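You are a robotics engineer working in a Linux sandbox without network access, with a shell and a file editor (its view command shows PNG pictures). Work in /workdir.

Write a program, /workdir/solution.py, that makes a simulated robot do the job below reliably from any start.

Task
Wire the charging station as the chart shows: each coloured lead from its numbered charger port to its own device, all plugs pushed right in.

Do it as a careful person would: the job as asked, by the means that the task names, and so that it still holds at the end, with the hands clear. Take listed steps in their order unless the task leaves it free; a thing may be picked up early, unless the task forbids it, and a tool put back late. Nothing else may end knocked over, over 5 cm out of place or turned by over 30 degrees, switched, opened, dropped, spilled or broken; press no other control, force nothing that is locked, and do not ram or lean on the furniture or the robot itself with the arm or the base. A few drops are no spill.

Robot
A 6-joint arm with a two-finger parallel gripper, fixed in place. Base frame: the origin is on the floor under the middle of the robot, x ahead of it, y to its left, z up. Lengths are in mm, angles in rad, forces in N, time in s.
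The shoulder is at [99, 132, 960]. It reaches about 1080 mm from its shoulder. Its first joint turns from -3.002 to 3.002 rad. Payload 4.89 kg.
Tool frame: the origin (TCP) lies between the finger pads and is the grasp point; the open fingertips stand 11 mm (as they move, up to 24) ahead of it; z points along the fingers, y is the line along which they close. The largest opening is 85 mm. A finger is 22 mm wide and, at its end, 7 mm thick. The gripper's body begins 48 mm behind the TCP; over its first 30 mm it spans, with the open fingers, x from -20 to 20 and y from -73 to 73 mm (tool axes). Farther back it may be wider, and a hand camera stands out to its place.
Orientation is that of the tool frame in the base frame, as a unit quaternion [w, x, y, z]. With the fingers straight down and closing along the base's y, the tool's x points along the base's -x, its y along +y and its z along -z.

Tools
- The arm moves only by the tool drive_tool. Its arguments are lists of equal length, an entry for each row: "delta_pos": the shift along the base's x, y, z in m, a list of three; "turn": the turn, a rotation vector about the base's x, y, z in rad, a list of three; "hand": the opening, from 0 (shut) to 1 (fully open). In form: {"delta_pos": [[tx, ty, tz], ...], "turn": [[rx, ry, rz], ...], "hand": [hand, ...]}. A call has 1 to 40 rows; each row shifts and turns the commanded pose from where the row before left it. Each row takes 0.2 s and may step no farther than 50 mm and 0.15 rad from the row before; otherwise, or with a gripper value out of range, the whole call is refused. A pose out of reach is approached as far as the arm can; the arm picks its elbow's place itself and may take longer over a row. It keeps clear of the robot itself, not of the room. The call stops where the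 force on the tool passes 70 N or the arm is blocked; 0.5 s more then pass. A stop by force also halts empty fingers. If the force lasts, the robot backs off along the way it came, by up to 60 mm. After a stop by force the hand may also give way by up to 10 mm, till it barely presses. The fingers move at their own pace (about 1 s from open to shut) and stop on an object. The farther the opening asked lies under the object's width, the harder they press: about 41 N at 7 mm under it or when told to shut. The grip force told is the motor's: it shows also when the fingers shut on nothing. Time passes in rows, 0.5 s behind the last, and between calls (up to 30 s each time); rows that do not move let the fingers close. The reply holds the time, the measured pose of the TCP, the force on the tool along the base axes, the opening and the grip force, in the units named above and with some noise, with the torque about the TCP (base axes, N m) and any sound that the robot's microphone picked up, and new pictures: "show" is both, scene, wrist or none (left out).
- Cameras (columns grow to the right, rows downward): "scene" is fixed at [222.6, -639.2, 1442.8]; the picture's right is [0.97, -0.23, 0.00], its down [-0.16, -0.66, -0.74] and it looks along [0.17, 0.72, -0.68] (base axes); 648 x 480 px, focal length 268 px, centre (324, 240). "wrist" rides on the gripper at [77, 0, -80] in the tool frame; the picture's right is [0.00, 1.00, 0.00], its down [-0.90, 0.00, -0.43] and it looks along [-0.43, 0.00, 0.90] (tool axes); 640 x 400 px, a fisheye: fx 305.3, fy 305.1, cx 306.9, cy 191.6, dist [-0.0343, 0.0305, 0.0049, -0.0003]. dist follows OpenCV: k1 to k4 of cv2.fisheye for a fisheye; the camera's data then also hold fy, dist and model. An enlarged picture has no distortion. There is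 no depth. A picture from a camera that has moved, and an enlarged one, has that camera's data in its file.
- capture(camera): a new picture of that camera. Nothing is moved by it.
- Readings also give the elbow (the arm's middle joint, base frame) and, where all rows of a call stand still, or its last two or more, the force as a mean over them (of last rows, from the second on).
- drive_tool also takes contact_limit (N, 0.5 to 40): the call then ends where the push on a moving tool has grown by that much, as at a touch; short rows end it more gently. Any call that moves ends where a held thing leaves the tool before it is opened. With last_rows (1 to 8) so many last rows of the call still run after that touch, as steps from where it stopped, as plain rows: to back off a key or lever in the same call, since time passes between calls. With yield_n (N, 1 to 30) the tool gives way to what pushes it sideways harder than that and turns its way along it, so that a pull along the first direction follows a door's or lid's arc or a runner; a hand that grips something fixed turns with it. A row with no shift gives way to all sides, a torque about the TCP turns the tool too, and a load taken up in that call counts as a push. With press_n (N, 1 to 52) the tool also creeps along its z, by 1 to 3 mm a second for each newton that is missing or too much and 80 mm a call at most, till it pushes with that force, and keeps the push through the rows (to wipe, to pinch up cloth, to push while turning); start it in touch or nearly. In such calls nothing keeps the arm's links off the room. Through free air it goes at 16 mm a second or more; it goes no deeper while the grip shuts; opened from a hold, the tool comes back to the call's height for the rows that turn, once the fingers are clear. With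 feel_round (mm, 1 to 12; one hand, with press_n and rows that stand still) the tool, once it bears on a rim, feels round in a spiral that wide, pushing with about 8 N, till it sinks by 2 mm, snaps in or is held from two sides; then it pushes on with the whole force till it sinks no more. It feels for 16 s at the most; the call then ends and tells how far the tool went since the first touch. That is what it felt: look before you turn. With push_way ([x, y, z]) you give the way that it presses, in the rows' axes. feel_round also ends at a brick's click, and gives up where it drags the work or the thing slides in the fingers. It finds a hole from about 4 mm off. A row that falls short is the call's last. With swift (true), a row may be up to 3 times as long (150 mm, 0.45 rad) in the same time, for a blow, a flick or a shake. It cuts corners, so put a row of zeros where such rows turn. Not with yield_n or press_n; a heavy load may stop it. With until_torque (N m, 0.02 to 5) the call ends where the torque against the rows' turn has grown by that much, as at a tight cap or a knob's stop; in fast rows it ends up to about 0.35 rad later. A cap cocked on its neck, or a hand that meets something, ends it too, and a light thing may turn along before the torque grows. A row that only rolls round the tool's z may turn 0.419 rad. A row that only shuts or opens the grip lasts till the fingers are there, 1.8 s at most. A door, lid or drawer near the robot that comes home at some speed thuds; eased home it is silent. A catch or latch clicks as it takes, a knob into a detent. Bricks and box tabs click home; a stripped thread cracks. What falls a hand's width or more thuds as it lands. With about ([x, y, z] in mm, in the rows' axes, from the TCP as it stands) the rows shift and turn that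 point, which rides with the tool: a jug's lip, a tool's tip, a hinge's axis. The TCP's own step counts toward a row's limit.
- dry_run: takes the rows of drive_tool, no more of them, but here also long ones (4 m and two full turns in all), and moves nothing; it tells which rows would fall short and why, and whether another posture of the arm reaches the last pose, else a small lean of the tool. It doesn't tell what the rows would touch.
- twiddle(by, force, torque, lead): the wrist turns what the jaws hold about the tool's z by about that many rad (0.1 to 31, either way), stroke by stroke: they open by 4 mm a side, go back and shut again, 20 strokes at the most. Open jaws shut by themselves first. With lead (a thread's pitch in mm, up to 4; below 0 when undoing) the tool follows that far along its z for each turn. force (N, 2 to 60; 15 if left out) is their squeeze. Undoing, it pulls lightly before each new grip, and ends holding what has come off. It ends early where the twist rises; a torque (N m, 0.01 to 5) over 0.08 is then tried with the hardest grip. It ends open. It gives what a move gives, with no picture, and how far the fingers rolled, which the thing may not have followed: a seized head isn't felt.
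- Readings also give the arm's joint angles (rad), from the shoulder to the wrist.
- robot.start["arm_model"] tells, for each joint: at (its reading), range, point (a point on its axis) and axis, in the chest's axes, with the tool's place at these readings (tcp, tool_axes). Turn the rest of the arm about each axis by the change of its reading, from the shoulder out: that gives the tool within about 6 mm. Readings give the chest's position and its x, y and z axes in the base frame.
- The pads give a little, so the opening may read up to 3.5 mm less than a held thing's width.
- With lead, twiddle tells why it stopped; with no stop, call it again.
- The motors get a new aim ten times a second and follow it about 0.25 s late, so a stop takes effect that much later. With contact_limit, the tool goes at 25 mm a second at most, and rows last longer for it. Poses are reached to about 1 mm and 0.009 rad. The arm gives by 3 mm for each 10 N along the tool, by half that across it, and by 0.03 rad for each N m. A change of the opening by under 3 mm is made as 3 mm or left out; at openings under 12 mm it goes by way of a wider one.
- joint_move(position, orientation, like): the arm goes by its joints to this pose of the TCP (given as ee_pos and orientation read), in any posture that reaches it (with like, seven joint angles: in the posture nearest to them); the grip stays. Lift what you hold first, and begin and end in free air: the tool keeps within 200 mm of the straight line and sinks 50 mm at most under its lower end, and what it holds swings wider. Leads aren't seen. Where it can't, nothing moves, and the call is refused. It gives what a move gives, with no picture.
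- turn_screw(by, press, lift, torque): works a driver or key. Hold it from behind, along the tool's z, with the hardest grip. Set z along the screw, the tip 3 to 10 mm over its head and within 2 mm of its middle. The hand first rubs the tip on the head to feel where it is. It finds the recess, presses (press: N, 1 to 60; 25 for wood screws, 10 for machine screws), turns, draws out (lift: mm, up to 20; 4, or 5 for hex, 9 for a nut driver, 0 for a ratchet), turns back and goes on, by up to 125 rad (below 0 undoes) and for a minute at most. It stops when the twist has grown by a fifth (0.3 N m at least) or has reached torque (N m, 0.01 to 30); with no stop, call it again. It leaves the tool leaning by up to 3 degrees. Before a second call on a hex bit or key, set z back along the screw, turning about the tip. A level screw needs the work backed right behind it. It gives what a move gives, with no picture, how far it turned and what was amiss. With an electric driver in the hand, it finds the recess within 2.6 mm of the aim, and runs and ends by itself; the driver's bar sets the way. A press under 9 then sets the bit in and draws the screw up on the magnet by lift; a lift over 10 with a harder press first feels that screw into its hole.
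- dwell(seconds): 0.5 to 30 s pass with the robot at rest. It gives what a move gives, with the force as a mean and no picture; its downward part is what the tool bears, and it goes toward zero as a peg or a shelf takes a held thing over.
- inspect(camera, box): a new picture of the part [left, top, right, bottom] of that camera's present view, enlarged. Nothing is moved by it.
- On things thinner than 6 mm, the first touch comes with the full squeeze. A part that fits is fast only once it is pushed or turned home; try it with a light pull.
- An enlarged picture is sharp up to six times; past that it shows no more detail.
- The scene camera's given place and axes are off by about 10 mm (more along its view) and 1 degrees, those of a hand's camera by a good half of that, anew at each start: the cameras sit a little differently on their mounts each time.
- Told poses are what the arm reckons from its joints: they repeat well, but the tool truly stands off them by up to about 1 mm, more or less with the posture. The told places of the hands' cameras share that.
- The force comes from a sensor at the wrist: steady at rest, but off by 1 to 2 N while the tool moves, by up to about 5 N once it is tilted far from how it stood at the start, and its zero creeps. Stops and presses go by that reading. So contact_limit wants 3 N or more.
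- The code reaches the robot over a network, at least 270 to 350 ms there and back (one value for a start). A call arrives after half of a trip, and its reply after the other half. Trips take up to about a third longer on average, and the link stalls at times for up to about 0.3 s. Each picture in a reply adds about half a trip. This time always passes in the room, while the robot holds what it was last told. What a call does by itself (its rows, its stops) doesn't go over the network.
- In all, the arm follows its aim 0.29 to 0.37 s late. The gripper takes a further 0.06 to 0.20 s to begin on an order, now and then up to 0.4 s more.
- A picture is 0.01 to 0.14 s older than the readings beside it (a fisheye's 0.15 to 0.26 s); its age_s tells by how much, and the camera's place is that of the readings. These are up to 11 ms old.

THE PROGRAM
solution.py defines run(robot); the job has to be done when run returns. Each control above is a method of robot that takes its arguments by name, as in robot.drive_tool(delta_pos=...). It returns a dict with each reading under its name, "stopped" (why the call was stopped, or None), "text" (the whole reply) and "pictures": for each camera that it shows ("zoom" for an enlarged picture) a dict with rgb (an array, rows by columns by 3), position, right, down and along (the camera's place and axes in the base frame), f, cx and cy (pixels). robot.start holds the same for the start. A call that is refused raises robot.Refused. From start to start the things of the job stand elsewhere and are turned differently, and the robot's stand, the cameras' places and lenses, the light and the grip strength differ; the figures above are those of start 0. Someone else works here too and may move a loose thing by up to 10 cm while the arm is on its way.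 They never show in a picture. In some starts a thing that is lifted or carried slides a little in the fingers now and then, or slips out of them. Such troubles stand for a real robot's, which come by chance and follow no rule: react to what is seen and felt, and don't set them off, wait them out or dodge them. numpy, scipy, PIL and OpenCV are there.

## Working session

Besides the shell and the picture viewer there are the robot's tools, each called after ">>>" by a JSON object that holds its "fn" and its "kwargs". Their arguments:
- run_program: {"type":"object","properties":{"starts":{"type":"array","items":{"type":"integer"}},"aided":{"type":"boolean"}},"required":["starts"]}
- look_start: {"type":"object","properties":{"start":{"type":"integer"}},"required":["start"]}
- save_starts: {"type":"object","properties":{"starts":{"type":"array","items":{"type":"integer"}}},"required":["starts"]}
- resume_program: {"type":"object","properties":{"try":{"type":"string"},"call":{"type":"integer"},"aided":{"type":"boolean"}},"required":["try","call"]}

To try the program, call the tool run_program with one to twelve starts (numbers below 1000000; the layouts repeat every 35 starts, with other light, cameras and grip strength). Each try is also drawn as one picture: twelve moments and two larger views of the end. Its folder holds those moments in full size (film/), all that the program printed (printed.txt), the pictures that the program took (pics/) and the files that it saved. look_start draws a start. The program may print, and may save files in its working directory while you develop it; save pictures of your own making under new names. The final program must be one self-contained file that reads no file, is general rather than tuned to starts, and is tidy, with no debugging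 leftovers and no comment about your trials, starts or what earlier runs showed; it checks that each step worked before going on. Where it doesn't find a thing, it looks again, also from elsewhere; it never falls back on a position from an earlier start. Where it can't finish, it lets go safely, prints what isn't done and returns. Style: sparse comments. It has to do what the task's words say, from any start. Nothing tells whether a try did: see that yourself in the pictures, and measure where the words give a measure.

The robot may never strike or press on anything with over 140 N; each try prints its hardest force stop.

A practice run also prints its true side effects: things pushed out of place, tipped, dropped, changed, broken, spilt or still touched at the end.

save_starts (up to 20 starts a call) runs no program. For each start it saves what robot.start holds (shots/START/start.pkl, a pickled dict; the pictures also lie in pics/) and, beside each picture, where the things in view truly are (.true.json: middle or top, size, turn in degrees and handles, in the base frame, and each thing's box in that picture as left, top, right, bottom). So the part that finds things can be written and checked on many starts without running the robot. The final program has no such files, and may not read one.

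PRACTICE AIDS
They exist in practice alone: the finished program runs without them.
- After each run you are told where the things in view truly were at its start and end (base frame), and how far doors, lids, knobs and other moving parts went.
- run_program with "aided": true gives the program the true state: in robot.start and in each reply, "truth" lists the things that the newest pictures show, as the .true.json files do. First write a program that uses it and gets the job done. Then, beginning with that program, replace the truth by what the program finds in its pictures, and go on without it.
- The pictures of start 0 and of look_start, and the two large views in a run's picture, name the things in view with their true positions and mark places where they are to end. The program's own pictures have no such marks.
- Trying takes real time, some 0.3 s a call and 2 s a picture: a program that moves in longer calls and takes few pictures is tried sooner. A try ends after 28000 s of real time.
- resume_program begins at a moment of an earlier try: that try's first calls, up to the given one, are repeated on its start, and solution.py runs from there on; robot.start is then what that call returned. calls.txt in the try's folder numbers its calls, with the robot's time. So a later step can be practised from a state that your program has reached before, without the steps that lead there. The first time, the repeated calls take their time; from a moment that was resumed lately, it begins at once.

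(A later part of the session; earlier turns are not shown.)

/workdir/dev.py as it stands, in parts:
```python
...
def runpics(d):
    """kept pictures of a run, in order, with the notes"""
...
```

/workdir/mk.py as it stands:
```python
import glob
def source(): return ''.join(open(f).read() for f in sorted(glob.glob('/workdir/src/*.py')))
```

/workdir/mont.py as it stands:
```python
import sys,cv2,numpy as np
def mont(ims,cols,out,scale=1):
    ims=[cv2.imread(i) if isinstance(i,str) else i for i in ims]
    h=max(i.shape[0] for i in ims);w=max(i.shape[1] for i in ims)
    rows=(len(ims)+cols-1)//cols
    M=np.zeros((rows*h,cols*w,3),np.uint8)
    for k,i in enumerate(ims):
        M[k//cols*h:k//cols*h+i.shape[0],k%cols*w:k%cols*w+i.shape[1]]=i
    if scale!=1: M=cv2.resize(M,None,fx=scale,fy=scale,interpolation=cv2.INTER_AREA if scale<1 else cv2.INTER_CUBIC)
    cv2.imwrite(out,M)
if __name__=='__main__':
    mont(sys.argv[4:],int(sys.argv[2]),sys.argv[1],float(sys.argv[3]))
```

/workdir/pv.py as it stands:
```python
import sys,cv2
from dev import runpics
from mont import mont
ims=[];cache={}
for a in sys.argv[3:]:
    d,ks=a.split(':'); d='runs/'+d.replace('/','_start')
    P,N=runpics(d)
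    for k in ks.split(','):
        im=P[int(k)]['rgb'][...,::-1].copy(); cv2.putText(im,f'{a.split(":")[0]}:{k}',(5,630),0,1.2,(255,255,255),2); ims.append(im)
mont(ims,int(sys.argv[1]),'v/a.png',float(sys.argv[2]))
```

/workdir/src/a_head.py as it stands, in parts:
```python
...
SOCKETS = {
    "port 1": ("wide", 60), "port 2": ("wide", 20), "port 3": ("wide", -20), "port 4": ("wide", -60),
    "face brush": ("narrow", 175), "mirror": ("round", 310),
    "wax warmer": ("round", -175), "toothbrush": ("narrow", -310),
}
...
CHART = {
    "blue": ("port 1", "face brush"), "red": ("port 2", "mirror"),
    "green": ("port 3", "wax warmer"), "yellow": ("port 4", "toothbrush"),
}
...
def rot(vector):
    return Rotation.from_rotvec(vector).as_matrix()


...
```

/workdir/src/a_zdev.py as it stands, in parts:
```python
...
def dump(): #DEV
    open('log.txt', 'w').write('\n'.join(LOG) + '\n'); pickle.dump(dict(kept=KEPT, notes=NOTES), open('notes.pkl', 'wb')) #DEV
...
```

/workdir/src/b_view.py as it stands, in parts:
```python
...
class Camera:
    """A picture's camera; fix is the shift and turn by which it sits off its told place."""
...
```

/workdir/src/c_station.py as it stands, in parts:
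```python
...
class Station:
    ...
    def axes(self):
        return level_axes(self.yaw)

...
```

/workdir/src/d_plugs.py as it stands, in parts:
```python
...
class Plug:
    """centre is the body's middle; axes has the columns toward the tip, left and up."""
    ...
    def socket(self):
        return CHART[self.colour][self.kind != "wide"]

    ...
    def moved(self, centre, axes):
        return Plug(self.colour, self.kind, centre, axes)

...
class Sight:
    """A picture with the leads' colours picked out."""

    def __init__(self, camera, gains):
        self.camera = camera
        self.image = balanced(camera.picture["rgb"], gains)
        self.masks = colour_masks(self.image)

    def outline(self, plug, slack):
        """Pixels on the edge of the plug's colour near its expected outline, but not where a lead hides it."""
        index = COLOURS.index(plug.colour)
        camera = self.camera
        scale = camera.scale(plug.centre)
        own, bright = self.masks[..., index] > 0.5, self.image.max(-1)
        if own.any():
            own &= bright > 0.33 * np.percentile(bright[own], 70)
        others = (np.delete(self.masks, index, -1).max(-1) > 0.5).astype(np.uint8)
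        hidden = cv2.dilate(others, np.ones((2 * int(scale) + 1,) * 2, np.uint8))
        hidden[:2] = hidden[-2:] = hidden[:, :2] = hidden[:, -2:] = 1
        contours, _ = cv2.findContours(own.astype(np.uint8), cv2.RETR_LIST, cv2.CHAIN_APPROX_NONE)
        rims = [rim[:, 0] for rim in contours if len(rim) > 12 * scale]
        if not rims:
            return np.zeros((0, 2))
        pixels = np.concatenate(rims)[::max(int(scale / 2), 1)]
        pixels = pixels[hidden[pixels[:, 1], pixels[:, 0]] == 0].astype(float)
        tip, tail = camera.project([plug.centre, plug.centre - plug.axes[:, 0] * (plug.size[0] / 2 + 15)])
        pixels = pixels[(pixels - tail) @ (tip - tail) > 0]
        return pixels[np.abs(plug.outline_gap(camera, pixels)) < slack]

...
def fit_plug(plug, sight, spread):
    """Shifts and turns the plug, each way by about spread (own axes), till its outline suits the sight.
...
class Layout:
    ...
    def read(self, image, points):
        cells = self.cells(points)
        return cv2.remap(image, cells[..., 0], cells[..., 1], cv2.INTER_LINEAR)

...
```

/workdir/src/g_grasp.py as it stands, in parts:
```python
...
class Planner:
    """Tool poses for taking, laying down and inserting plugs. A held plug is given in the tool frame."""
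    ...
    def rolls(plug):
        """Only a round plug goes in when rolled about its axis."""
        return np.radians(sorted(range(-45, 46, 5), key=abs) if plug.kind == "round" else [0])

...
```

>>> {"fn": "run_program", "kwargs": {"starts": [7,12,13,15,17,20,21,22,24,25,27,28]}}

```text
start 7: the program ran to its end; ended at 466 s after 251 calls; force stops 0; side effects: none; picture: runs/013_start7/film.png
truly, at the start (base frame, mm): red lead middle [725.0, -53.0, 744.0]; red wide plug middle [841.0, -147.0, 745.0], turned -111.0 degrees; red round plug middle [871.0, -32.0, 746.0], turned -103.0 degrees; blue lead middle [764.0, -72.0, 743.0]; blue wide plug middle [820.0, -207.0, 745.0], turned -126.0 degrees; blue narrow plug middle [906.0, -121.0, 745.0], turned -135.0 degrees; yellow lead middle [581.0, -239.0, 743.0]; yellow wide plug middle [723.0, -283.0, 745.0], turned -131.0 degrees; yellow narrow plug middle [644.0, -373.0, 745.0], turned -131.0 degrees; green lead middle [636.0, -194.0, 743.0]; green wide plug middle [772.0, -253.0, 745.0], turned -137.0 degrees; green round plug middle [685.0, -335.0, 746.0], turned -137.0 degrees
truly, at the end (base frame, mm): red lead middle [865.0, -63.0, 752.0]; red wide plug middle [845.0, -251.0, 768.0], turned -135.0 degrees; red round plug middle [1051.0, -47.0, 768.0], turned -135.0 degrees; blue lead middle [817.0, -89.0, 751.0]; blue wide plug middle [874.0, -223.0, 768.0], turned -135.0 degrees; blue narrow plug middle [954.0, -141.0, 768.0], turned -135.0 degrees; yellow lead middle [609.0, -310.0, 752.0]; yellow wide plug middle [789.0, -308.0, 768.0], turned -135.0 degrees; yellow narrow plug middle [611.0, -484.0, 768.0], turned -135.0 degrees; green lead middle [670.0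, -238.0, 752.0]; green wide plug middle [817.0, -280.0, 768.0], turned -135.0 degrees; green round plug middle [708.0, -390.0, 768.0], turned -135.0 degrees; face brush middle [1022.0, -210.0, 819.0], turned -135.0 degrees
All leads are plugged in.

start 12: the program ran to its end; ended at 457 s after 251 calls; force stops 0; side effects: none; picture: runs/013_start12/film.png
truly, at the start (base frame, mm): red lead middle [729.0, 71.0, 741.0]; red wide plug middle [751.0, -76.0, 745.0], turned -147.0 degrees; red round plug middle [853.0, -11.0, 746.0], turned -147.0 degrees; blue lead middle [668.0, -96.0, 743.0]; blue wide plug middle [705.0, -240.0, 745.0], turned -141.0 degrees; blue narrow plug middle [798.0, -165.0, 745.0], turned -142.0 degrees; yellow lead middle [433.0, -324.0, 743.0]; yellow wide plug middle [582.0, -330.0, 745.0], turned -116.0 degrees; yellow narrow plug middle [527.0, -437.0, 745.0], turned -116.0 degrees; green lead middle [612.0, -196.0, 743.0]; green wide plug middle [760.0, -228.0, 745.0], turned -126.0 degrees; green round plug middle [683.0, -326.0, 746.0], turned -129.0 degrees; electric toothbrush middle [679.0, -552.0, 890.0], turned -135.0 degrees
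truly, at the end (base frame, mm): red lead middle [865.0, -63.0, 751.0]; red wide plug middle [845.0, -251.0, 768.0], turned -135.0 degrees; red round plug middle [1051.0, -47.0, 768.0], turned -135.0 degrees; blue lead middle [813.0, -95.0, 752.0]; blue wide plug middle [874.0, -223.0, 767.0], turned -135.0 degrees; blue narrow plug middle [954.0, -141.0, 768.0], turned -135.0 degrees; yellow lead middle [610.0, -309.0, 752.0]; yellow wide plug middle [789.0, -308.0, 768.0], turned -135.0 degrees; yellow narrow plug middle [611.0, -484.0, 768.0], turned -135.0 degrees; green lead middle [712.0, -219.0, 752.0]; green wide plug middle [817.0, -280.0, 768.0], turned -135.0 degrees; green round plug middle [708.0, -390.0, 768.0], turned -135.0 degrees; face brush middle [1022.0, -210.0, 819.0], turned -135.0 degrees
All leads are plugged in.

start 13: the program ran to its end; ended at 1116 s after 583 calls; force stops 0; side effects: none; picture: runs/013_start13/film.png
truly, at the start (base frame, mm): red lead middle [813.0, 98.0, 743.0]; red wide plug middle [902.0, -22.0, 745.0], turned -120.0 degrees; red round plug middle [961.0, 83.0, 746.0], turned -120.0 degrees; blue lead middle [700.0, 4.0, 743.0]; blue wide plug middle [751.0, -136.0, 745.0], turned -136.0 degrees; blue narrow plug middle [837.0, -52.0, 745.0], turned -136.0 degrees; yellow lead middle [476.0, -289.0, 743.0]; yellow wide plug middle [614.0, -345.0, 745.0], turned -136.0 degrees; yellow narrow plug middle [528.0, -428.0, 745.0], turned -136.0 degrees; green lead middle [584.0, -175.0, 743.0]; green wide plug middle [730.0, -204.0, 745.0], turned -125.0 degrees; green round plug middle [661.0, -302.0, 746.0], turned -125.0 degrees; electric toothbrush middle [644.0, -517.0, 890.0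], turned -135.0 degrees
truly, at the end (base frame, mm): red lead middle [829.0, -28.0, 754.0]; red wide plug middle [810.0, -216.0, 768.0], turned -135.0 degrees; red round plug middle [1015.0, -11.0, 768.0], turned -135.0 degrees; blue lead middle [779.0, -57.0, 751.0]; blue wide plug middle [838.0, -188.0, 768.0], turned -135.0 degrees; blue narrow plug middle [919.0, -106.0, 768.0], turned -135.0 degrees; yellow lead middle [573.0, -275.0, 751.0]; yellow wide plug middle [753.0, -272.0, 766.0], turned -134.0 degrees; yellow narrow plug middle [576.0, -449.0, 768.0], turned -135.0 degrees; green lead middle [624.0, -215.0, 751.0]; green wide plug middle [782.0, -244.0, 767.0], turned -135.0 degrees; green round plug middle [672.0, -354.0, 768.0], turned -135.0 degrees; face brush middle [987.0, -174.0, 819.0], turned -135.0 degrees
Not plugged in: port 3

start 15: the program ran to its end; ended at 451 s after 250 calls; force stops 0; side effects: none; picture: runs/013_start15/film.png
truly, at the start (base frame, mm): red lead middle [825.0, -3.0, 743.0]; red wide plug middle [959.0, -78.0, 745.0], turned -99.0 degrees; red round plug middle [961.0, 43.0, 746.0], turned -98.0 degrees; blue lead middle [793.0, -42.0, 743.0]; blue wide plug middle [814.0, -186.0, 745.0], turned -149.0 degrees; blue narrow plug middle [917.0, -127.0, 746.0], turned -145.0 degrees; yellow lead middle [492.0, -195.0, 743.0]; yellow wide plug middle [641.0, -210.0, 745.0], turned -120.0 degrees; yellow narrow plug middle [579.0, -313.0, 745.0], turned -120.0 degrees; green lead middle [620.0, -184.0, 743.0]; green wide plug middle [763.0, -224.0, 745.0], turned -129.0 degrees; green round plug middle [687.0, -316.0, 746.0], turned -129.0 degrees
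truly, at the end (base frame, mm): red lead middle [859.0, -68.0, 761.0]; red wide plug middle [846.0, -251.0, 768.0], turned -135.0 degrees; red round plug middle [1050.0, -47.0, 769.0], turned -135.0 degrees; blue lead middle [820.0, -114.0, 764.0]; blue wide plug middle [874.0, -223.0, 768.0], turned -135.0 degrees; blue narrow plug middle [954.0, -141.0, 768.0], turned 45.0 degrees; yellow lead middle [611.0, -308.0, 754.0]; yellow wide plug middle [789.0, -308.0, 769.0], turned -135.0 degrees; yellow narrow plug middle [611.0, -484.0, 768.0], turned -135.0 degrees; green lead middle [673.0, -235.0, 752.0]; green wide plug middle [817.0, -279.0, 768.0], turned -135.0 degrees; green round plug middle [708.0, -389.0, 768.0], turned -135.0 degrees; face brush middle [1022.0, -209.0, 819.0], turned -135.0 degrees
All leads are plugged in.

start 17: the program ran to its end; ended at 432 s after 237 calls; force stops 0; side effects: none; picture: runs/013_start17/film.png
truly, at the start (base frame, mm): red lead middle [788.0, 51.0, 743.0]; red wide plug middle [870.0, -73.0, 745.0], turned -123.0 degrees; red round plug middle [935.0, 27.0, 746.0], turned -123.0 degrees; blue lead middle [684.0, -76.0, 743.0]; blue wide plug middle [730.0, -218.0, 745.0], turned -138.0 degrees; blue narrow plug middle [818.0, -137.0, 745.0], turned -138.0 degrees; yellow lead middle [545.0, -261.0, 743.0]; yellow wide plug middle [678.0, -332.0, 745.0], turned -140.0 degrees; yellow narrow plug middle [579.0, -402.0, 745.0], turned -139.0 degrees; green lead middle [588.0, -231.0, 743.0]; green wide plug middle [725.0, -289.0, 745.0], turned -138.0 degrees; green round plug middle [636.0, -370.0, 746.0], turned -138.0 degrees; electric toothbrush middle [644.0, -588.0, 890.0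], turned -135.0 degrees
truly, at the end (base frame, mm): red lead middle [830.0, -98.0, 753.0]; red wide plug middle [810.0, -287.0, 768.0], turned -135.0 degrees; red round plug middle [1015.0, -82.0, 768.0], turned -135.0 degrees; blue lead middle [775.0, -133.0, 751.0]; blue wide plug middle [838.0, -259.0, 768.0], turned -135.0 degrees; blue narrow plug middle [919.0, -176.0, 768.0], turned -135.0 degrees; yellow lead middle [574.0, -344.0, 753.0]; yellow wide plug middle [754.0, -343.0, 768.0], turned -135.0 degrees; yellow narrow plug middle [576.0, -519.0, 768.0], turned -135.0 degrees; green lead middle [630.0, -278.0, 752.0]; green wide plug middle [782.0, -315.0, 768.0], turned -135.0 degrees; green round plug middle [672.0, -425.0, 768.0], turned -135.0 degrees; face brush middle [987.0, -245.0, 819.0], turned -135.0 degrees
All leads are plugged in.

start 20: the program ran to its end; ended at 500 s after 286 calls; force stops 0; side effects: none; picture: runs/013_start20/film.png
truly, at the start (base frame, mm): red lead middle [740.0, -10.0, 743.0]; red wide plug middle [773.0, -155.0, 745.0], turned -143.0 degrees; blue lead middle [559.0, -153.0, 743.0]; blue wide plug middle [539.0, -300.0, 745.0], turned -160.0 degrees; yellow lead middle [444.0, -334.0, 743.0]; yellow wide plug middle [584.0, -382.0, 745.0], turned -133.0 degrees; yellow narrow plug middle [502.0, -469.0, 745.0], turned -133.0 degrees; green lead middle [460.0, -246.0, 744.0]; green wide plug middle [603.0, -292.0, 745.0], turned -135.0 degrees; green round plug middle [520.0, -380.0, 746.0], turned -133.0 degrees; electric toothbrush middle [538.0, -623.0, 890.0], turned -135.0 degrees
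truly, at the end (base frame, mm): red lead middle [722.0, -135.0, 753.0]; red wide plug middle [704.0, -322.0, 768.0], turned -135.0 degrees; red round plug middle [909.0, -117.0, 768.0], turned -135.0 degrees; blue lead middle [693.0, -146.0, 751.0]; blue wide plug middle [732.0, -294.0, 768.0], turned -135.0 degrees; blue narrow plug middle [813.0, -211.0, 767.0], turned -135.0 degrees; yellow lead middle [472.0, -377.0, 751.0]; yellow wide plug middle [647.0, -379.0, 768.0], turned -135.0 degrees; yellow narrow plug middle [470.0, -554.0, 768.0], turned -135.0 degrees; green lead middle [523.0, -315.0, 753.0]; green wide plug middle [676.0, -350.0, 768.0], turned -135.0 degrees; green round plug middle [566.0, -460.0, 768.0], turned -135.0 degrees; face brush middle [881.0, -280.0, 819.0], turned -135.0 degrees
All leads are plugged in.

start 21: the program ran to its end; ended at 433 s after 240 calls; force stops 0; side effects: none; picture: runs/013_start21/film.png
truly, at the start (base frame, mm): red lead middle [696.0, -143.0, 743.0]; red wide plug middle [801.0, -243.0, 745.0], turned -114.0 degrees; red round plug middle [847.0, -136.0, 746.0], turned -110.0 degrees; blue lead middle [726.0, -182.0, 743.0]; blue wide plug middle [773.0, -321.0, 745.0], turned -136.0 degrees; blue narrow plug middle [863.0, -241.0, 745.0], turned -139.0 degrees; yellow lead middle [461.0, -451.0, 743.0]; yellow wide plug middle [607.0, -475.0, 745.0], turned -123.0 degrees; yellow narrow plug middle [540.0, -575.0, 745.0], turned -123.0 degrees; green lead middle [604.0, -316.0, 743.0]; green wide plug middle [746.0, -359.0, 745.0], turned -131.0 degrees; green round plug middle [668.0, -450.0, 746.0], turned -131.0 degrees
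truly, at the end (base frame, mm): red lead middle [830.0, -169.0, 752.0]; red wide plug middle [810.0, -357.0, 768.0], turned -135.0 degrees; red round plug middle [1015.0, -153.0, 768.0], turned -135.0 degrees; blue lead middle [781.0, -195.0, 752.0]; blue wide plug middle [838.0, -329.0, 768.0], turned -135.0 degrees; blue narrow plug middle [919.0, -247.0, 768.0], turned -135.0 degrees; yellow lead middle [575.0, -414.0, 753.0]; yellow wide plug middle [754.0, -414.0, 768.0], turned -135.0 degrees; yellow narrow plug middle [576.0, -590.0, 768.0], turned -135.0 degrees; green lead middle [638.0, -341.0, 752.0]; green wide plug middle [782.0, -386.0, 768.0], turned -135.0 degrees; green round plug middle [672.0, -496.0, 768.0], turned -135.0 degrees; face brush middle [987.0, -315.0, 819.0], turned -135.0 degrees
All leads are plugged in.

start 22: the program ran to its end; ended at 422 s after 235 calls; force stops 0; side effects: none; picture: runs/013_start22/film.png
truly, at the start (base frame, mm): red lead middle [823.0, 126.0, 743.0]; blue lead middle [649.0, -19.0, 743.0]; blue wide plug middle [743.0, -146.0, 745.0], turned -110.0 degrees; blue narrow plug middle [783.0, -32.0, 745.0], turned -110.0 degrees; yellow lead middle [479.0, -222.0, 743.0]; yellow wide plug middle [618.0, -275.0, 745.0], turned -135.0 degrees; yellow narrow plug middle [532.0, -359.0, 745.0], turned -135.0 degrees; green lead middle [530.0, -72.0, 743.0]; green wide plug middle [671.0, -117.0, 745.0], turned -132.0 degrees; green round plug middle [592.0, -207.0, 746.0], turned -132.0 degrees; electric toothbrush middle [609.0, -482.0, 890.0], turned -135.0 degrees; wiring chart middle [924.0, -388.0, 905.0], turned -134.0 degrees
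truly, at the end (base frame, mm): red lead middle [794.0, 8.0, 753.0]; red wide plug middle [775.0, -181.0, 768.0], turned -135.0 degrees; red round plug middle [980.0, 24.0, 768.0], turned -135.0 degrees; blue lead middle [753.0, -12.0, 750.0]; blue wide plug middle [803.0, -152.0, 768.0], turned -135.0 degrees; blue narrow plug middle [883.0, -70.0, 768.0], turned -135.0 degrees; yellow lead middle [541.0, -237.0, 753.0]; yellow wide plug middle [718.0, -238.0, 768.0], turned -135.0 degrees; yellow narrow plug middle [540.0, -413.0, 768.0], turned -135.0 degrees; green lead middle [589.0, -179.0, 751.0]; green wide plug middle [746.0, -209.0, 768.0], turned -135.0 degrees; green round plug middle [637.0, -319.0, 768.0], turned -135.0 degrees; face brush middle [952.0, -139.0, 819.0], turned -135.0 degrees
All leads are plugged in.

start 24: the program ran to its end; ended at 426 s after 236 calls; force stops 0; side effects: none; picture: runs/013_start24/film.png
truly, at the start (base frame, mm): red lead middle [891.0, 132.0, 743.0]; red wide plug middle [926.0, -13.0, 745.0], turned -142.0 degrees; red round plug middle [1021.0, 60.0, 746.0], turned -142.0 degrees; blue lead middle [724.0, 4.0, 743.0]; blue wide plug middle [718.0, -143.0, 745.0], turned -154.0 degrees; blue narrow plug middle [830.0, -99.0, 745.0], turned -158.0 degrees; yellow lead middle [446.0, -186.0, 742.0]; yellow wide plug middle [576.0, -257.0, 745.0], turned -142.0 degrees; yellow narrow plug middle [481.0, -330.0, 745.0], turned -142.0 degrees; green lead middle [641.0, -60.0, 743.0]; green wide plug middle [781.0, -112.0, 745.0], turned -136.0 degrees; green round plug middle [696.0, -197.0, 746.0], turned -135.0 degrees
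truly, at the end (base frame, mm): red lead middle [829.0, -28.0, 754.0]; red wide plug middle [810.0, -216.0, 768.0], turned -135.0 degrees; red round plug middle [1015.0, -11.0, 768.0], turned -135.0 degrees; blue lead middle [784.0, -52.0, 751.0]; blue wide plug middle [838.0, -188.0, 768.0], turned -135.0 degrees; blue narrow plug middle [919.0, -106.0, 768.0], turned -135.0 degrees; yellow lead middle [578.0, -271.0, 754.0]; yellow wide plug middle [753.0, -273.0, 768.0], turned -135.0 degrees; yellow narrow plug middle [576.0, -448.0, 769.0], turned -135.0 degrees; green lead middle [630.0, -207.0, 752.0]; green wide plug middle [782.0, -244.0, 769.0], turned -135.0 degrees; green round plug middle [672.0, -354.0, 768.0], turned -135.0 degrees; face brush middle [987.0, -174.0, 819.0], turned -135.0 degrees
All leads are plugged in.

start 25: the program ran to its end; ended at 427 s after 239 calls; force stops 0; side effects: none; picture: runs/013_start25/film.png
truly, at the start (base frame, mm): red lead middle [657.0, -37.0, 744.0]; red wide plug middle [761.0, -141.0, 746.0], turned -115.0 degrees; red round plug middle [805.0, -40.0, 746.0], turned -111.0 degrees; blue lead middle [707.0, -58.0, 743.0]; blue wide plug middle [743.0, -202.0, 745.0], turned -138.0 degrees; blue narrow plug middle [838.0, -127.0, 745.0], turned -143.0 degrees; yellow lead middle [523.0, -110.0, 743.0]; yellow wide plug middle [614.0, -228.0, 745.0], turned -164.0 degrees; yellow narrow plug middle [497.0, -254.0, 746.0], turned -169.0 degrees; green lead middle [537.0, -153.0, 745.0]; green wide plug middle [678.0, -193.0, 745.0], turned -138.0 degrees; green round plug middle [601.0, -290.0, 746.0], turned -129.0 degrees
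truly, at the end (base frame, mm): red lead middle [794.0, -63.0, 755.0]; red wide plug middle [775.0, -251.0, 769.0], turned -135.0 degrees; red round plug middle [980.0, -46.0, 768.0], turned -135.0 degrees; blue lead middle [753.0, -83.0, 751.0]; blue wide plug middle [803.0, -223.0, 768.0], turned -135.0 degrees; blue narrow plug middle [883.0, -141.0, 768.0], turned -135.0 degrees; yellow lead middle [541.0, -308.0, 753.0]; yellow wide plug middle [718.0, -308.0, 768.0], turned -135.0 degrees; yellow narrow plug middle [541.0, -483.0, 768.0], turned -135.0 degrees; green lead middle [589.0, -249.0, 752.0]; green wide plug middle [746.0, -280.0, 768.0], turned -135.0 degrees; green round plug middle [637.0, -389.0, 768.0], turned -135.0 degrees; face brush middle [952.0, -209.0, 819.0], turned -135.0 degrees
All leads are plugged in.

start 27: the program ran to its end; ended at 1708 s after 829 calls; force stops 0; side effects: none; picture: runs/013_start27/film.png
truly, at the start (base frame, mm): red lead middle [832.0, 120.0, 743.0]; red wide plug middle [871.0, -23.0, 745.0], turned -141.0 degrees; red round plug middle [964.0, 52.0, 746.0], turned -141.0 degrees; blue lead middle [626.0, -44.0, 744.0]; blue wide plug middle [679.0, -193.0, 745.0], turned -111.0 degrees; blue narrow plug middle [722.0, -80.0, 745.0], turned -111.0 degrees; yellow lead middle [453.0, -139.0, 743.0]; yellow wide plug middle [597.0, -167.0, 745.0], turned -121.0 degrees; yellow narrow plug middle [531.0, -267.0, 745.0], turned -123.0 degrees; green lead middle [491.0, -147.0, 743.0]; green wide plug middle [637.0, -137.0, 745.0], turned -112.0 degrees; green round plug middle [599.0, -252.0, 746.0], turned -109.0 degrees
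truly, at the end (base frame, mm): red lead middle [795.0, 9.0, 752.0]; red wide plug middle [775.0, -180.0, 768.0], turned -137.0 degrees; red round plug middle [979.0, 24.0, 767.0], turned -134.0 degrees; blue lead middle [755.0, -46.0, 754.0]; blue wide plug middle [803.0, -153.0, 768.0], turned -135.0 degrees; blue narrow plug middle [883.0, -71.0, 768.0], turned -135.0 degrees; yellow lead middle [533.0, -248.0, 750.0]; yellow wide plug middle [718.0, -237.0, 767.0], turned -135.0 degrees; yellow narrow plug middle [540.0, -413.0, 768.0], turned -135.0 degrees; green lead middle [638.0, -149.0, 752.0]; green wide plug middle [746.0, -209.0, 768.0], turned -135.0 degrees; green round plug middle [637.0, -319.0, 768.0], turned -135.0 degrees; face brush middle [952.0, -139.0, 819.0], turned -135.0 degrees
Not plugged in: port 1

start 28: the program ran to its end; ended at 424 s after 230 calls; force stops 0; side effects: none; picture: runs/013_start28/film.png
truly, at the start (base frame, mm): red lead middle [699.0, 33.0, 743.0]; red wide plug middle [757.0, -104.0, 745.0], turned -133.0 degrees; red round plug middle [839.0, -17.0, 746.0], turned -133.0 degrees; blue lead middle [590.0, -176.0, 743.0]; blue wide plug middle [697.0, -280.0, 745.0], turned -114.0 degrees; blue narrow plug middle [736.0, -167.0, 745.0], turned -108.0 degrees; yellow lead middle [364.0, -314.0, 743.0]; yellow wide plug middle [475.0, -412.0, 745.0], turned -155.0 degrees; yellow narrow plug middle [366.0, -461.0, 745.0], turned -155.0 degrees; green lead middle [489.0, -257.0, 744.0]; green wide plug middle [619.0, -303.0, 745.0], turned -134.0 degrees; green round plug middle [556.0, -397.0, 746.0], turned -135.0 degrees; face brush middle [881.0, -280.0, 819.0], turned -135.0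 degrees
truly, at the end (base frame, mm): red lead middle [723.0, -134.0, 754.0]; red wide plug middle [704.0, -322.0, 768.0], turned -135.0 degrees; red round plug middle [909.0, -117.0, 768.0], turned -135.0 degrees; blue lead middle [658.0, -187.0, 752.0]; blue wide plug middle [732.0, -294.0, 768.0], turned -135.0 degrees; blue narrow plug middle [813.0, -212.0, 768.0], turned -135.0 degrees; yellow lead middle [472.0, -376.0, 753.0]; yellow wide plug middle [647.0, -379.0, 768.0], turned -135.0 degrees; yellow narrow plug middle [470.0, -554.0, 768.0], turned -135.0 degrees; green lead middle [549.0, -296.0, 752.0]; green wide plug middle [676.0, -350.0, 768.0], turned -135.0 degrees; green round plug middle [566.0, -460.0, 769.0], turned -135.0 degrees; face brush middle [881.0, -280.0, 819.0], turned -135.0 degrees
All leads are plugged in.
```

```bash
cd /workdir; python3 ev.py 013; grep -n "CHECK port 3" runs/013_start13/log.txt | head -30;  grep -n "CHECK port 1" runs/013_start27/log.txt | head -12
```

```text
013_start12 8 grasps, 5 plain; order cost 0.5 pics 69
  3 face brush p32: c0.0 insert off-3. push(-0.2;-0.2,0.2) check[face brush p35 -0.1 q0.98]
  4 mirror p39: c1.7 insert off-4.7 grip[-0.4, 0.6, -2.8, 0.76] push(0.0;0.1,-0.1) check[mirror p42 0.74 q0.9]
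  6 port 1 p52: c0.0 insert off-3. grip[-0.4, 1.9, -2.4, 0.81] push(0.2;0.3,1.2)
013_start13 20 grasps, 5 plain; order cost 0.0 pics 199
  1 port 3 p20: c0.0 insert off-3. grip[0.4, -1.0, 1.0, 0.91] push(-1.4;0.7,-0.9) check[port 3 p23 -3.56 q0.56]
  2 port 4 p26: c0.0 insert off-3. push(-1.5;0.4,-0.6) check[port 4 p29 -3.02 q0.59]
  3 port 4 p32: c9.8 drag+draw off-38.2 NOT TAKEN 17.9
  5 port 3 p41: c10.0 drag+draw off-38.7 NOT TAKEN 17.9 STOP[ in row 3: the held thing left the tool; the commanded pose ]
  6 port 3 p44: c10.0 drag+draw off-38.4 NOT TAKEN 17.9
  9 mirror p59: c0.8 insert off-3. grip[0.1, -1.1, 0.9, 0.67] push(-1.1;0.9,-0.5)
  11 port 4 p71: c0.6 insert off-9. push(-1.2;0.5,-0.4) check[port 4 p74 -3.02 q0.57]
  12 port 3 p77: c0.3 insert off-6. push(-0.8;0.6,-0.5) check[port 3 p80 -3.69 q0.55]
  13 port 4 p83: c10.0 drag+draw off-48.4 NOT TAKEN 18.4
  14 port 4 p86: c1.0 insert off-9.6 push(-1.5;0.3,-0.8) check[port 4 p89 -2.35 q0.62] check[port 3 p93 -3.71 q0.54] check[port 3 p96 -4.26 q0.55] check[port 3 p101 -3.98 q0.53] check[port 3 p105 -4.19 q0.56] check[port 3 p108 -6.26 q0
  15 port 3 p111: c12.0 shift off-18. NOT TAKEN 21.1 check[port 3 p115 -4.04 q0.54] check[port 3 p118 -3.31 q0.56] check[port 3 p122 -3.64 q0.54] check[port 3 p126 -4.13 q0.55] check[port 3 p129 -3.52 q0.55] check[port 3 p133 -3.58 q0.
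  16 port 3 p139: c10.0 drag+draw off-48.3
  17 port 3 p142: c11.5 shift off-17.1 set down [680. 365. 746.] -22 98
  18 port 3 p145: c0.3 insert off-0. push(-0.4;0.2,-0.1) check[port 3 p148 -3.95 q0.53] check[port 3 p152 -3.72 q0.53] check[port 3 p155 -5.69 q0.47] check[port 3 p160 -4.45 q0.57] check[port 3 p164 -4.02 q0.56] check[port 3 p167 -4.34
  19 port 3 p195: c20.3 shift off12. NOT TAKEN 25.6 check[port 3 p199 -3.78 q0.58]
013_start15 8 grasps, 5 plain; order cost 0.0 pics 68
  2 face brush p26: c0.3 insert off-6. grip[0.9, -1.2, 0.9, 0.7] push(-1.5;0.3,-0.6)
  4 mirror p38: c1.7 insert off-4.7 grip[0.5, -1.1, 2.3, 0.64] push(-0.7;0.2,0.5)
  6 port 4 p50: c0.0 insert off-3. grip[1.0, -1.2, 2.0, 0.9] push(0.1;0.4,-0.2) check[port 4 p53 -0.02 q0.96]
013_start17 8 grasps, 8 plain; order cost 0.0 pics 67
013_start20 9 grasps, 6 plain; order cost 0.9 pics 80
  5 port 1 p44: c12.7 drag+draw off-124.3
  6 toothbrush p47: c0.0 insert off-3. grip[0.1, 1.3, -4.1, 0.84] push(0.7;0.3,-0.2) check[toothbrush p50 0.39 q0.94] check[toothbrush p51 0.17 q0.94]
  8 port 1 p60: c0.0 insert off-3. grip[1.2, -1.2, 5.6, 0.82] push(-0.2;0.5,0.2) check[port 2 p65 -0.02 q0.94] check[face brush p68 0.19 q0.98] check[face brush p69 0.04 q0.98] check[toothbrush p72 0.27 q0.95] check[face brush p77 -0.
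013_start21 8 grasps, 8 plain; order cost 0.0 pics 67
013_start22 8 grasps, 8 plain; order cost 0.2 pics 67
013_start24 8 grasps, 8 plain; order cost 1.8 pics 67
013_start25 8 grasps, 6 plain; order cost 0.3 pics 67
  3 port 2 p32: c0.0 insert off-3. grip[0.6, -1.0, 1.9, 0.9] push(-1.2;0.5,-0.3)
  5 toothbrush p44: c0.0 insert off-3. grip[0.7, -1.0, 0.6, 0.81] push(-1.2;0.,-0.5)
013_start27 32 grasps, 5 plain; order cost 0.6 pics 238
  0 mirror p14: c0.3 insert off-3. grip[0.2, 0.6, -4.9, 0.8] push(0.2;-0.4,-1.) check[mirror p17 0.58 q0.93] check[mirror p18 0.48 q0.96]
  2 port 2 p27: c0.0 insert off-3. push(-0.3;0.4,-0.3) check[port 2 p30 -5.31 q0.59]
  3 port 1 p34: c0.0 insert off-3. push(-1.1;0.1,-0.4) check[port 1 p37 -4.12 q0.52]
  4 port 1 p40: c10.3 drag+draw off-45.2 NOT TAKEN 16.5 check[mirror p44 0.29 q0.95]
  5 toothbrush p45: c0.3 insert+draw off-6. NOT TAKEN 24.0
  6 port 2 p48: c11.5 drag+draw off-89.9 NOT TAKEN 16.5
  7 toothbrush p53: c0.0 insert off-3. NOT TAKEN 24.0
  8 port 2 p56: c12.0 drag+draw off-101.2
  9 toothbrush p62: c0.3 insert off-0. NOT TAKEN 15.6
  10 toothbrush p65: c0.3 insert off0. NOT TAKEN 15.3
  11 port 3 p70: c0.0 insert off-3. grip[-0.5, -1.0, 3.3, 0.79] push(5.8;0.6,-0.2) LOST
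  12 port 3 p75: c0.0 insert off-3. push(7.8;0.6,-1.7) grip[0.3, -2.1, 6.5, 0.59] feel(-0.4;-1.7,9.8) LOST
  13 port 4 p81: c0.0 insert off-3. grip[0.1, -3.4, 31.2, 0.86] set down [617. 341. 746.] -45 44
  14 port 4 p86: c0.0 insert off-3. grip[-0.0, 1.6, -1.5, 0.83] push(2.9;-1.1,0.4) STOP[ in row 5: the held thing left the tool; the commanded pose ] grip[-0.1, 8.1, -28.5, 0.5] set down [629. 341. 746.] -45 39
  15 port 3 p92: c18.4 drag+draw off-108.
  17 port 1 p102: c10.3 drag+draw off-48.8
  21 port 1 p126: c18.3 shift+draw off12. set down [623. 287. 746.] -128 87
  22 port 1 p132: c0.3 insert off-0. NOT TAKEN 19.5
  23 port 1 p136: c0.0 insert off-3. NOT TAKEN 20.1
  24 port 1 p141: c0.6 insert off-9. NOT TAKEN 20.1
  25 port 1 p145: c0.3 insert off-0. NOT TAKEN 19.5
  26 port 2 p148: c10.0 drag+draw off-48.4 NOT TAKEN 6.9
  27 port 2 p152: c9.8 drag+draw off-38.5 NOT TAKEN 12.9
  28 port 1 p156: c0.3 insert off-0. push(-2.6;0.5,-1.6) check[port 1 p159 -4.23 q0.52] check[port 1 p164 -4.61 q0.52] check[port 1 p170 -4.21 q0.51] check[port 1 p174 -4.1 q0.53] check[port 4 p177 0.84 q0.95] check[port 4 p178 0.12 q0
  29 port 1 p222: c12.0 shift off-18. set down [599. 353. 746.] -45 144
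  30 port 1 p225: c8.5 shift off2.2 set down [557. 335. 746.] -70 62
  31 port 1 p228: c0.0 insert off-3. push(-0.3;0.,-0.1) check[port 1 p231 -3.87 q0.52] check[port 1 p235 -3.57 q0.52] check[port 1 p238 -3.71 q0.51]
013_start28 8 grasps, 7 plain; order cost 0.0 pics 67
  4 wax warmer p38: c0.0 insert off-3. grip[-0.1, -0.3, 3.3, 0.76] push(-0.1;-0.1,0.4)
013_start7 8 grasps, 5 plain; order cost 0.1 pics 68
  4 mirror p38: c1.7 insert off-4.7 push(-0.5;-0.4,-0.5) check[mirror p41 0.29 q0.96] check[mirror p42 0.51 q0.92]
  5 face brush p45: c0.3 insert off-6. grip[-0.6, 1.2, -1.8, 0.78] push(0.5;0.2,0.9)
  7 port 2 p57: c0.0 insert off-3. push(-0.3;0.4,0.6) check[face brush p65 0.07 q0.98] check[mirror p66 0.17 q0.93]
147:CHECK port 3 gap -3.56 [3.56 0.19 0.  ] 0.56
565:CHECK port 3 gap -3.69 [3.69 0.49 0.  ] 0.55
655:CHECK port 3 gap -3.71 [3.71 0.43 0.  ] 0.54
668:CHECK port 3 gap -4.26 [4.26 0.52 0.  ] 0.55
690:CHECK port 3 gap -3.98 [3.98 0.27 0.  ] 0.53
710:CHECK port 3 gap -4.19 [4.19 0.33 0.  ] 0.56
717:CHECK port 3 gap -6.26 [6.26 0.42 0.  ] 0.47
764:CHECK port 3 gap -4.04 [4.04 0.01 0.  ] 0.54
777:CHECK port 3 gap -3.31 [ 3.31 -0.02  0.  ] 0.56
796:CHECK port 3 gap -3.64 [3.64 0.08 0.  ] 0.54
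816:CHECK port 3 gap -4.13 [ 4.13 -0.21  0.  ] 0.55
823:CHECK port 3 gap -3.52 [3.52 0.45 0.  ] 0.55
843:CHECK port 3 gap -3.58 [3.58 0.43 0.  ] 0.53
856:CHECK port 3 gap -3.62 [3.62 0.11 0.  ] 0.53
959:CHECK port 3 gap -3.95 [3.95 0.48 0.  ] 0.53
979:CHECK port 3 gap -3.72 [3.72 0.34 0.  ] 0.53
992:CHECK port 3 gap -5.69 [5.69 0.54 0.  ] 0.47
1014:CHECK port 3 gap -4.45 [4.45 0.34 0.  ] 0.57
1034:CHECK port 3 gap -4.02 [4.02 0.39 0.  ] 0.56
1041:CHECK port 3 gap -4.34 [4.34 0.34 0.  ] 0.54
1060:CHECK port 3 gap -3.77 [3.77 0.44 0.  ] 0.53
1073:CHECK port 3 gap -3.9 [3.9  0.52 0.  ] 0.53
1092:CHECK port 3 gap -3.4 [3.4  0.47 0.  ] 0.56
1112:CHECK port 3 gap -5.06 [5.06 0.35 0.  ] 0.51
1119:CHECK port 3 gap -3.81 [3.81 0.46 0.  ] 0.54
1139:CHECK port 3 gap -5.19 [5.19 0.5  0.  ] 0.52
1152:CHECK port 3 gap -3.9 [3.9  0.48 0.  ] 0.55
1198:CHECK port 3 gap -3.78 [3.78 0.38 0.  ] 0.58
245:CHECK port 1 gap -4.12 [ 4.12 -0.08  0.  ] 0.52
1203:CHECK port 1 gap -4.23 [ 4.23 -0.01  0.  ] 0.52
1227:CHECK port 1 gap -4.61 [ 4.61 -0.17  0.  ] 0.52
1253:CHECK port 1 gap -4.21 [ 4.21 -0.18  0.  ] 0.51
1266:CHECK port 1 gap -1.27 [ 1.27 -0.24  0.  ] 0.92
1269:CHECK port 1 gap -4.1 [ 4.1  -0.17  0.  ] 0.53
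1330:CHECK port 1 gap -0.89 [ 0.89 -0.25  0.  ] 0.92
1333:CHECK port 1 gap -4.39 [ 4.39 -0.11  0.  ] 0.53
1362:CHECK port 1 gap -5.41 [ 5.41 -0.09  0.  ] 0.58
1376:CHECK port 1 gap -4.1 [ 4.1  -0.28  0.  ] 0.51
1394:CHECK port 1 gap -4.6 [ 4.6  -0.28  0.  ] 0.55
1406:CHECK port 1 gap -5.42 [ 5.42 -0.24  0.  ] 0.59
```

```bash
cd /workdir && python3 pv.py 4 0.5 013/13:23,29,80,93 013/27:30,37,159,177
```

```text
(no output)
```

View /workdir/v/a.png

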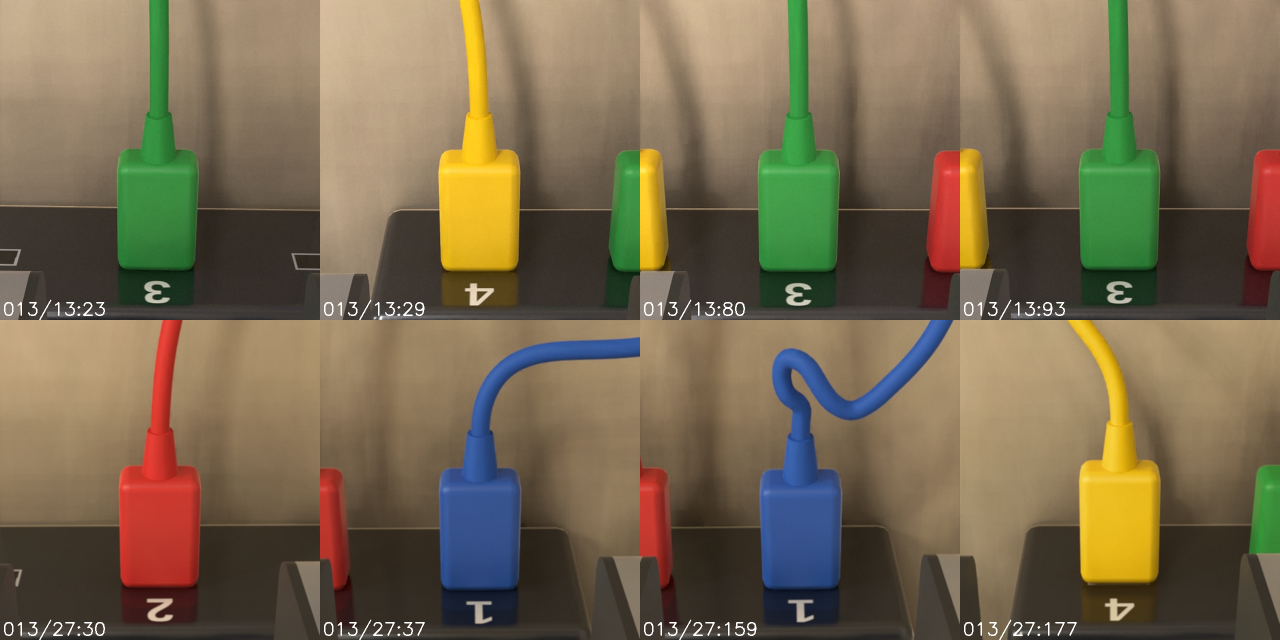

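```bash
cd /workdir && cat dev.py | head -40; for d in runs/013_*; do echo -n "$d $(ls $d/pics | grep -c png); "; done; grep -n "note(" src/*.py | cut -c1-150
```

```text
import json,cv2,numpy as np
from scipy.spatial.transform import Rotation as Rot
from scipy.optimize import least_squares
S=np.array([[1,-1,0],[1,1,0],[0,0,2**.5]])/2**.5
def load(p):
    d=json.load(open(p+'.json')); d={k:(np.array(v) if isinstance(v,list) else v) for k,v in d.items()}
    d['rgb']=cv2.imread(p+'.png')[...,::-1].copy(); return d
def campose(d,c=np.zeros(6)):
    R=np.column_stack([d['right'],d['down'],d['along']]); U,_,V=np.linalg.svd(R); R=U@V
    return S@(d['position']+R@c[:3]), S@R@Rot.from_rotvec(c[3:6]).as_matrix()
def proj(d,X,c=np.zeros(6)):
    p,R=campose(d,c); Y=(np.asarray(X,float)-p)@R
    if 'dist' in d:
        r=np.hypot(Y[...,0],Y[...,1])+1e-9; t=np.arctan2(r,Y[...,2]); k=d['dist']
        s=t*(1+k[0]*t**2+k[1]*t**4+k[2]*t**6+k[3]*t**8)/r
    else: s=1/Y[...,2]
    return np.stack([d['f']*Y[...,0]*s+d['cx'],d.get('fy',d['f'])*Y[...,1]*s+d['cy']],-1)
def rect(d,o,ex,ey,w,h,c=np.zeros(6)):
    j,i=np.meshgrid(np.arange(w),np.arange(h)); X=np.array(o,float)+j[...,None]*np.array(ex,float)+i[...,None]*np.array(ey,float)
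    m=proj(d,X,c).astype(np.float32); return cv2.remap(d['rgb'],m[...,0],m[...,1],cv2.INTER_CUBIC)
import glob,pickle,os
def runpics(d):
    """kept pictures of a run, in order, with the notes"""
    N=pickle.load(open(d+'/notes.pkl','rb'))
    files=sorted(f[:-5] for f in glob.glob(d+'/pics/*.json') if not os.path.basename(f).startswith('000') and 'scene' not in f)
    out=[];i=0
    for k in N['kept']:
        while i<len(files):
            j=json.load(open(files[i]+'.json')); i+=1
            if np.allclose(j['position'],k['position'],atol=.06) and abs(j['f']-k['f'])<.1 and abs(j['cx']-k['cx'])<.1: out.append(files[i-1]); break
        else: out.append(None)
    class L:
        files=out
        def __getitem__(s,i): return dict(N['kept'][i],rgb=cv2.imread(out[i]+'.png')[...,::-1].copy())
        def __len__(s): return len(out)
    return L(),N['notes']
runs/013_start12 72; runs/013_start13 202; runs/013_start15 71; runs/013_start17 70; runs/013_start20 83; runs/013_start21 70; runs/013_start22 70; runs/013_start24 70; runs/013_start25 70; runs/013_start27 241; runs/013_start28 70; runs/013_start7 71; src/a_zdev.py:10:def note(**k): #DEV
src/g_job.py:36:        note(kind='over', fix=arm.fix, origin=station.origin, yaw=station.yaw, gains=self.survey.gains, offsets=station.offsets) #DEV
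src/g_job.py:135:        note(kind='held', colour=plug.colour, pk=plug.kind, centre=plug.centre, axes=plug.axes, place=self.arm.place, tool=self.arm.a
src/g_job.py:283:            note(kind='check', name=name) #DEV
```

```bash
cd /workdir && nproc && python3 - <<'E'
p='src/d_plugs.py'; s=open(p).read()
def rep(a,b):
    global s
    assert s.count(a)==1,a
    s=s.replace(a,b)
rep('''    """A picture with the leads' colours picked out."""

    def __init__(self, camera, gains):
        self.camera = camera
''','''    """A picture with the leads' colours picked out; what is dimmer than floor times a plug is its reflection."""

    def __init__(self, camera, gains, floor=0.33):
        self.camera, self.floor = camera, floor
''')
rep("own &= bright > 0.33 *","own &= bright > self.floor *")
open(p,'w').write(s)
E
cat > t15.py <<'E'
import mk,sys,glob; exec(mk.source())
from dev import runpics
from multiprocessing import Pool
FL=(0.33,0.45,0.55,0.62,0.7)
def job(d):
    P,N=runpics(d); out=[]; o=None
    for n in N:
        if n['kind']=='over': o=n
        if n['kind']=='check' and P.files[n['pic']]:
            st=Station(o['origin'],o['yaw']); st.offsets=o['offsets']; name=n['name']
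            colour=next(c for c,p in CHART.items() if name in p); kind=SOCKETS[name][0]
            home=Plug(colour,kind,st.socket(name)-st.axes[:,0]*14,st.axes); r=[]
            for f in FL:
                s=Sight(Camera(P[n['pic']],o['fix']),o['gains'],f)
                pl,q=max((fit_plug(home.moved(home.centre,home.axes@rot([ro,0,0])),s,[5,1,0,0,0,.03]) for ro in Planner.rolls(home)[::3]),key=lambda x:x[1])
                r.append(((home.centre-pl.centre)@st.axes[:,0],q))
            out.append((d,n['pic'],name,r))
    return out
R=sum(Pool(4).map(job,sorted(glob.glob('runs/013_*'))),[])
pickle.dump(R,open('v/checks.pkl','wb'))
for name in SOCKETS:
    a=np.array([r[3] for r in R if r[2]==name and r[3][2][1]>.5]); print(name,len(a))
    for i,f in enumerate(FL): print('  ',f,np.percentile(a[:,i,0],[0,10,50,90,100]).round(2),np.percentile(a[:,i,1],[0,10,50]).round(2))
E
time python3 t15.py
```

```text
2
port 1 40
   0.33 [-5.94 -4.65 -1.07 -0.49 -0.15] [0.51 0.52 0.96]
   0.45 [-1.26 -1.07 -0.76 -0.37 -0.02] [0.96 0.96 0.97]
   0.55 [-1.13 -0.86 -0.58 -0.22  0.09] [0.94 0.94 0.97]
   0.62 [-1.03 -0.72 -0.43 -0.1   0.2 ] [0.92 0.93 0.96]
   0.7 [-0.84 -0.56 -0.26  0.06  0.36] [0.85 0.85 0.9 ]
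port 2 26
   0.33 [-5.31 -1.1  -0.61 -0.22 -0.02] [0.59 0.88 0.93]
   0.45 [-1.2  -0.96 -0.48 -0.11  0.09] [0.92 0.93 0.94]
   0.55 [-1.11 -0.86 -0.33 -0.01  0.23] [0.94 0.94 0.95]
   0.62 [-1.01 -0.76 -0.23  0.09  0.32] [0.94 0.95 0.96]
   0.7 [-0.86 -0.63 -0.08  0.22  0.47] [0.91 0.91 0.94]
port 3 52
   0.33 [-6.26 -4.33 -3.46 -0.48 -0.17] [0.47 0.53 0.57]
   0.45 [-0.93 -0.69 -0.36 -0.09  0.55] [0.96 0.97 0.97]
   0.55 [-0.81 -0.55 -0.22  0.1   0.71] [0.95 0.96 0.97]
   0.62 [-0.71 -0.4  -0.07  0.25  0.88] [0.94 0.95 0.96]
   0.7 [-0.49 -0.19  0.12  0.45  1.13] [0.79 0.87 0.9 ]
port 4 29
   0.33 [-3.02 -1.25 -0.67  0.01  0.84] [0.57 0.87 0.97]
   0.45 [-0.88 -0.81 -0.47  0.08  1.  ] [0.93 0.94 0.97]
   0.55 [-0.78 -0.7  -0.34  0.2   1.13] [0.94 0.95 0.97]
   0.62 [-0.67 -0.59 -0.23  0.3   1.23] [0.94 0.94 0.97]
   0.7 [-0.45 -0.43 -0.07  0.47  1.36] [0.9  0.91 0.93]
face brush 28
   0.33 [-1.02 -0.8  -0.35  0.05  0.65] [0.97 0.98 0.98]
   0.45 [-1.02 -0.8  -0.35  0.05  0.65] [0.97 0.98 0.98]
   0.55 [-1.02 -0.81 -0.36  0.04  0.65] [0.97 0.98 0.98]
   0.62 [-1.04 -0.82 -0.36  0.02  0.64] [0.97 0.97 0.98]
   0.7 [-1.03 -0.79 -0.32  0.06  0.78] [0.92 0.94 0.96]
mirror 29
   0.33 [-1.2  -0.98 -0.38  0.48  0.74] [0.86 0.9  0.95]
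   0.45 [-1.2  -0.98 -0.38  0.48  0.74] [0.86 0.9  0.95]
   0.55 [-1.2  -0.97 -0.38  0.51  0.74] [0.86 0.9  0.95]
   0.62 [-1.2  -0.92 -0.35  0.5   0.76] [0.86 0.9  0.95]
   0.7 [-1.17 -0.85 -0.43  0.37  0.59] [0.82 0.86 0.92]
wax warmer 25
   0.33 [-1.28 -1.   -0.67 -0.36 -0.29] [0.95 0.96 0.96]
   0.45 [-1.26 -0.98 -0.65 -0.32 -0.26] [0.95 0.96 0.96]
   0.55 [-1.18 -0.9  -0.56 -0.26 -0.19] [0.95 0.96 0.97]
   0.62 [-1.04 -0.79 -0.46 -0.14 -0.06] [0.95 0.96 0.97]
   0.7 [-0.87 -0.58 -0.26  0.01  0.13] [0.89 0.91 0.93]
toothbrush 26
   0.33 [-0.84 -0.7  -0.48  0.13  0.39] [0.92 0.93 0.95]
   0.45 [-0.84 -0.7  -0.48  0.13  0.39] [0.92 0.93 0.95]
   0.55 [-0.84 -0.7  -0.48  0.13  0.39] [0.92 0.93 0.95]
   0.62 [-0.84 -0.7  -0.48  0.13  0.39] [0.92 0.93 0.95]
   0.7 [-0.84 -0.73 -0.48  0.11  0.37] [0.92 0.93 0.95]
real	6m17.106s
user	11m44.743s
sys	0m1.359s
```

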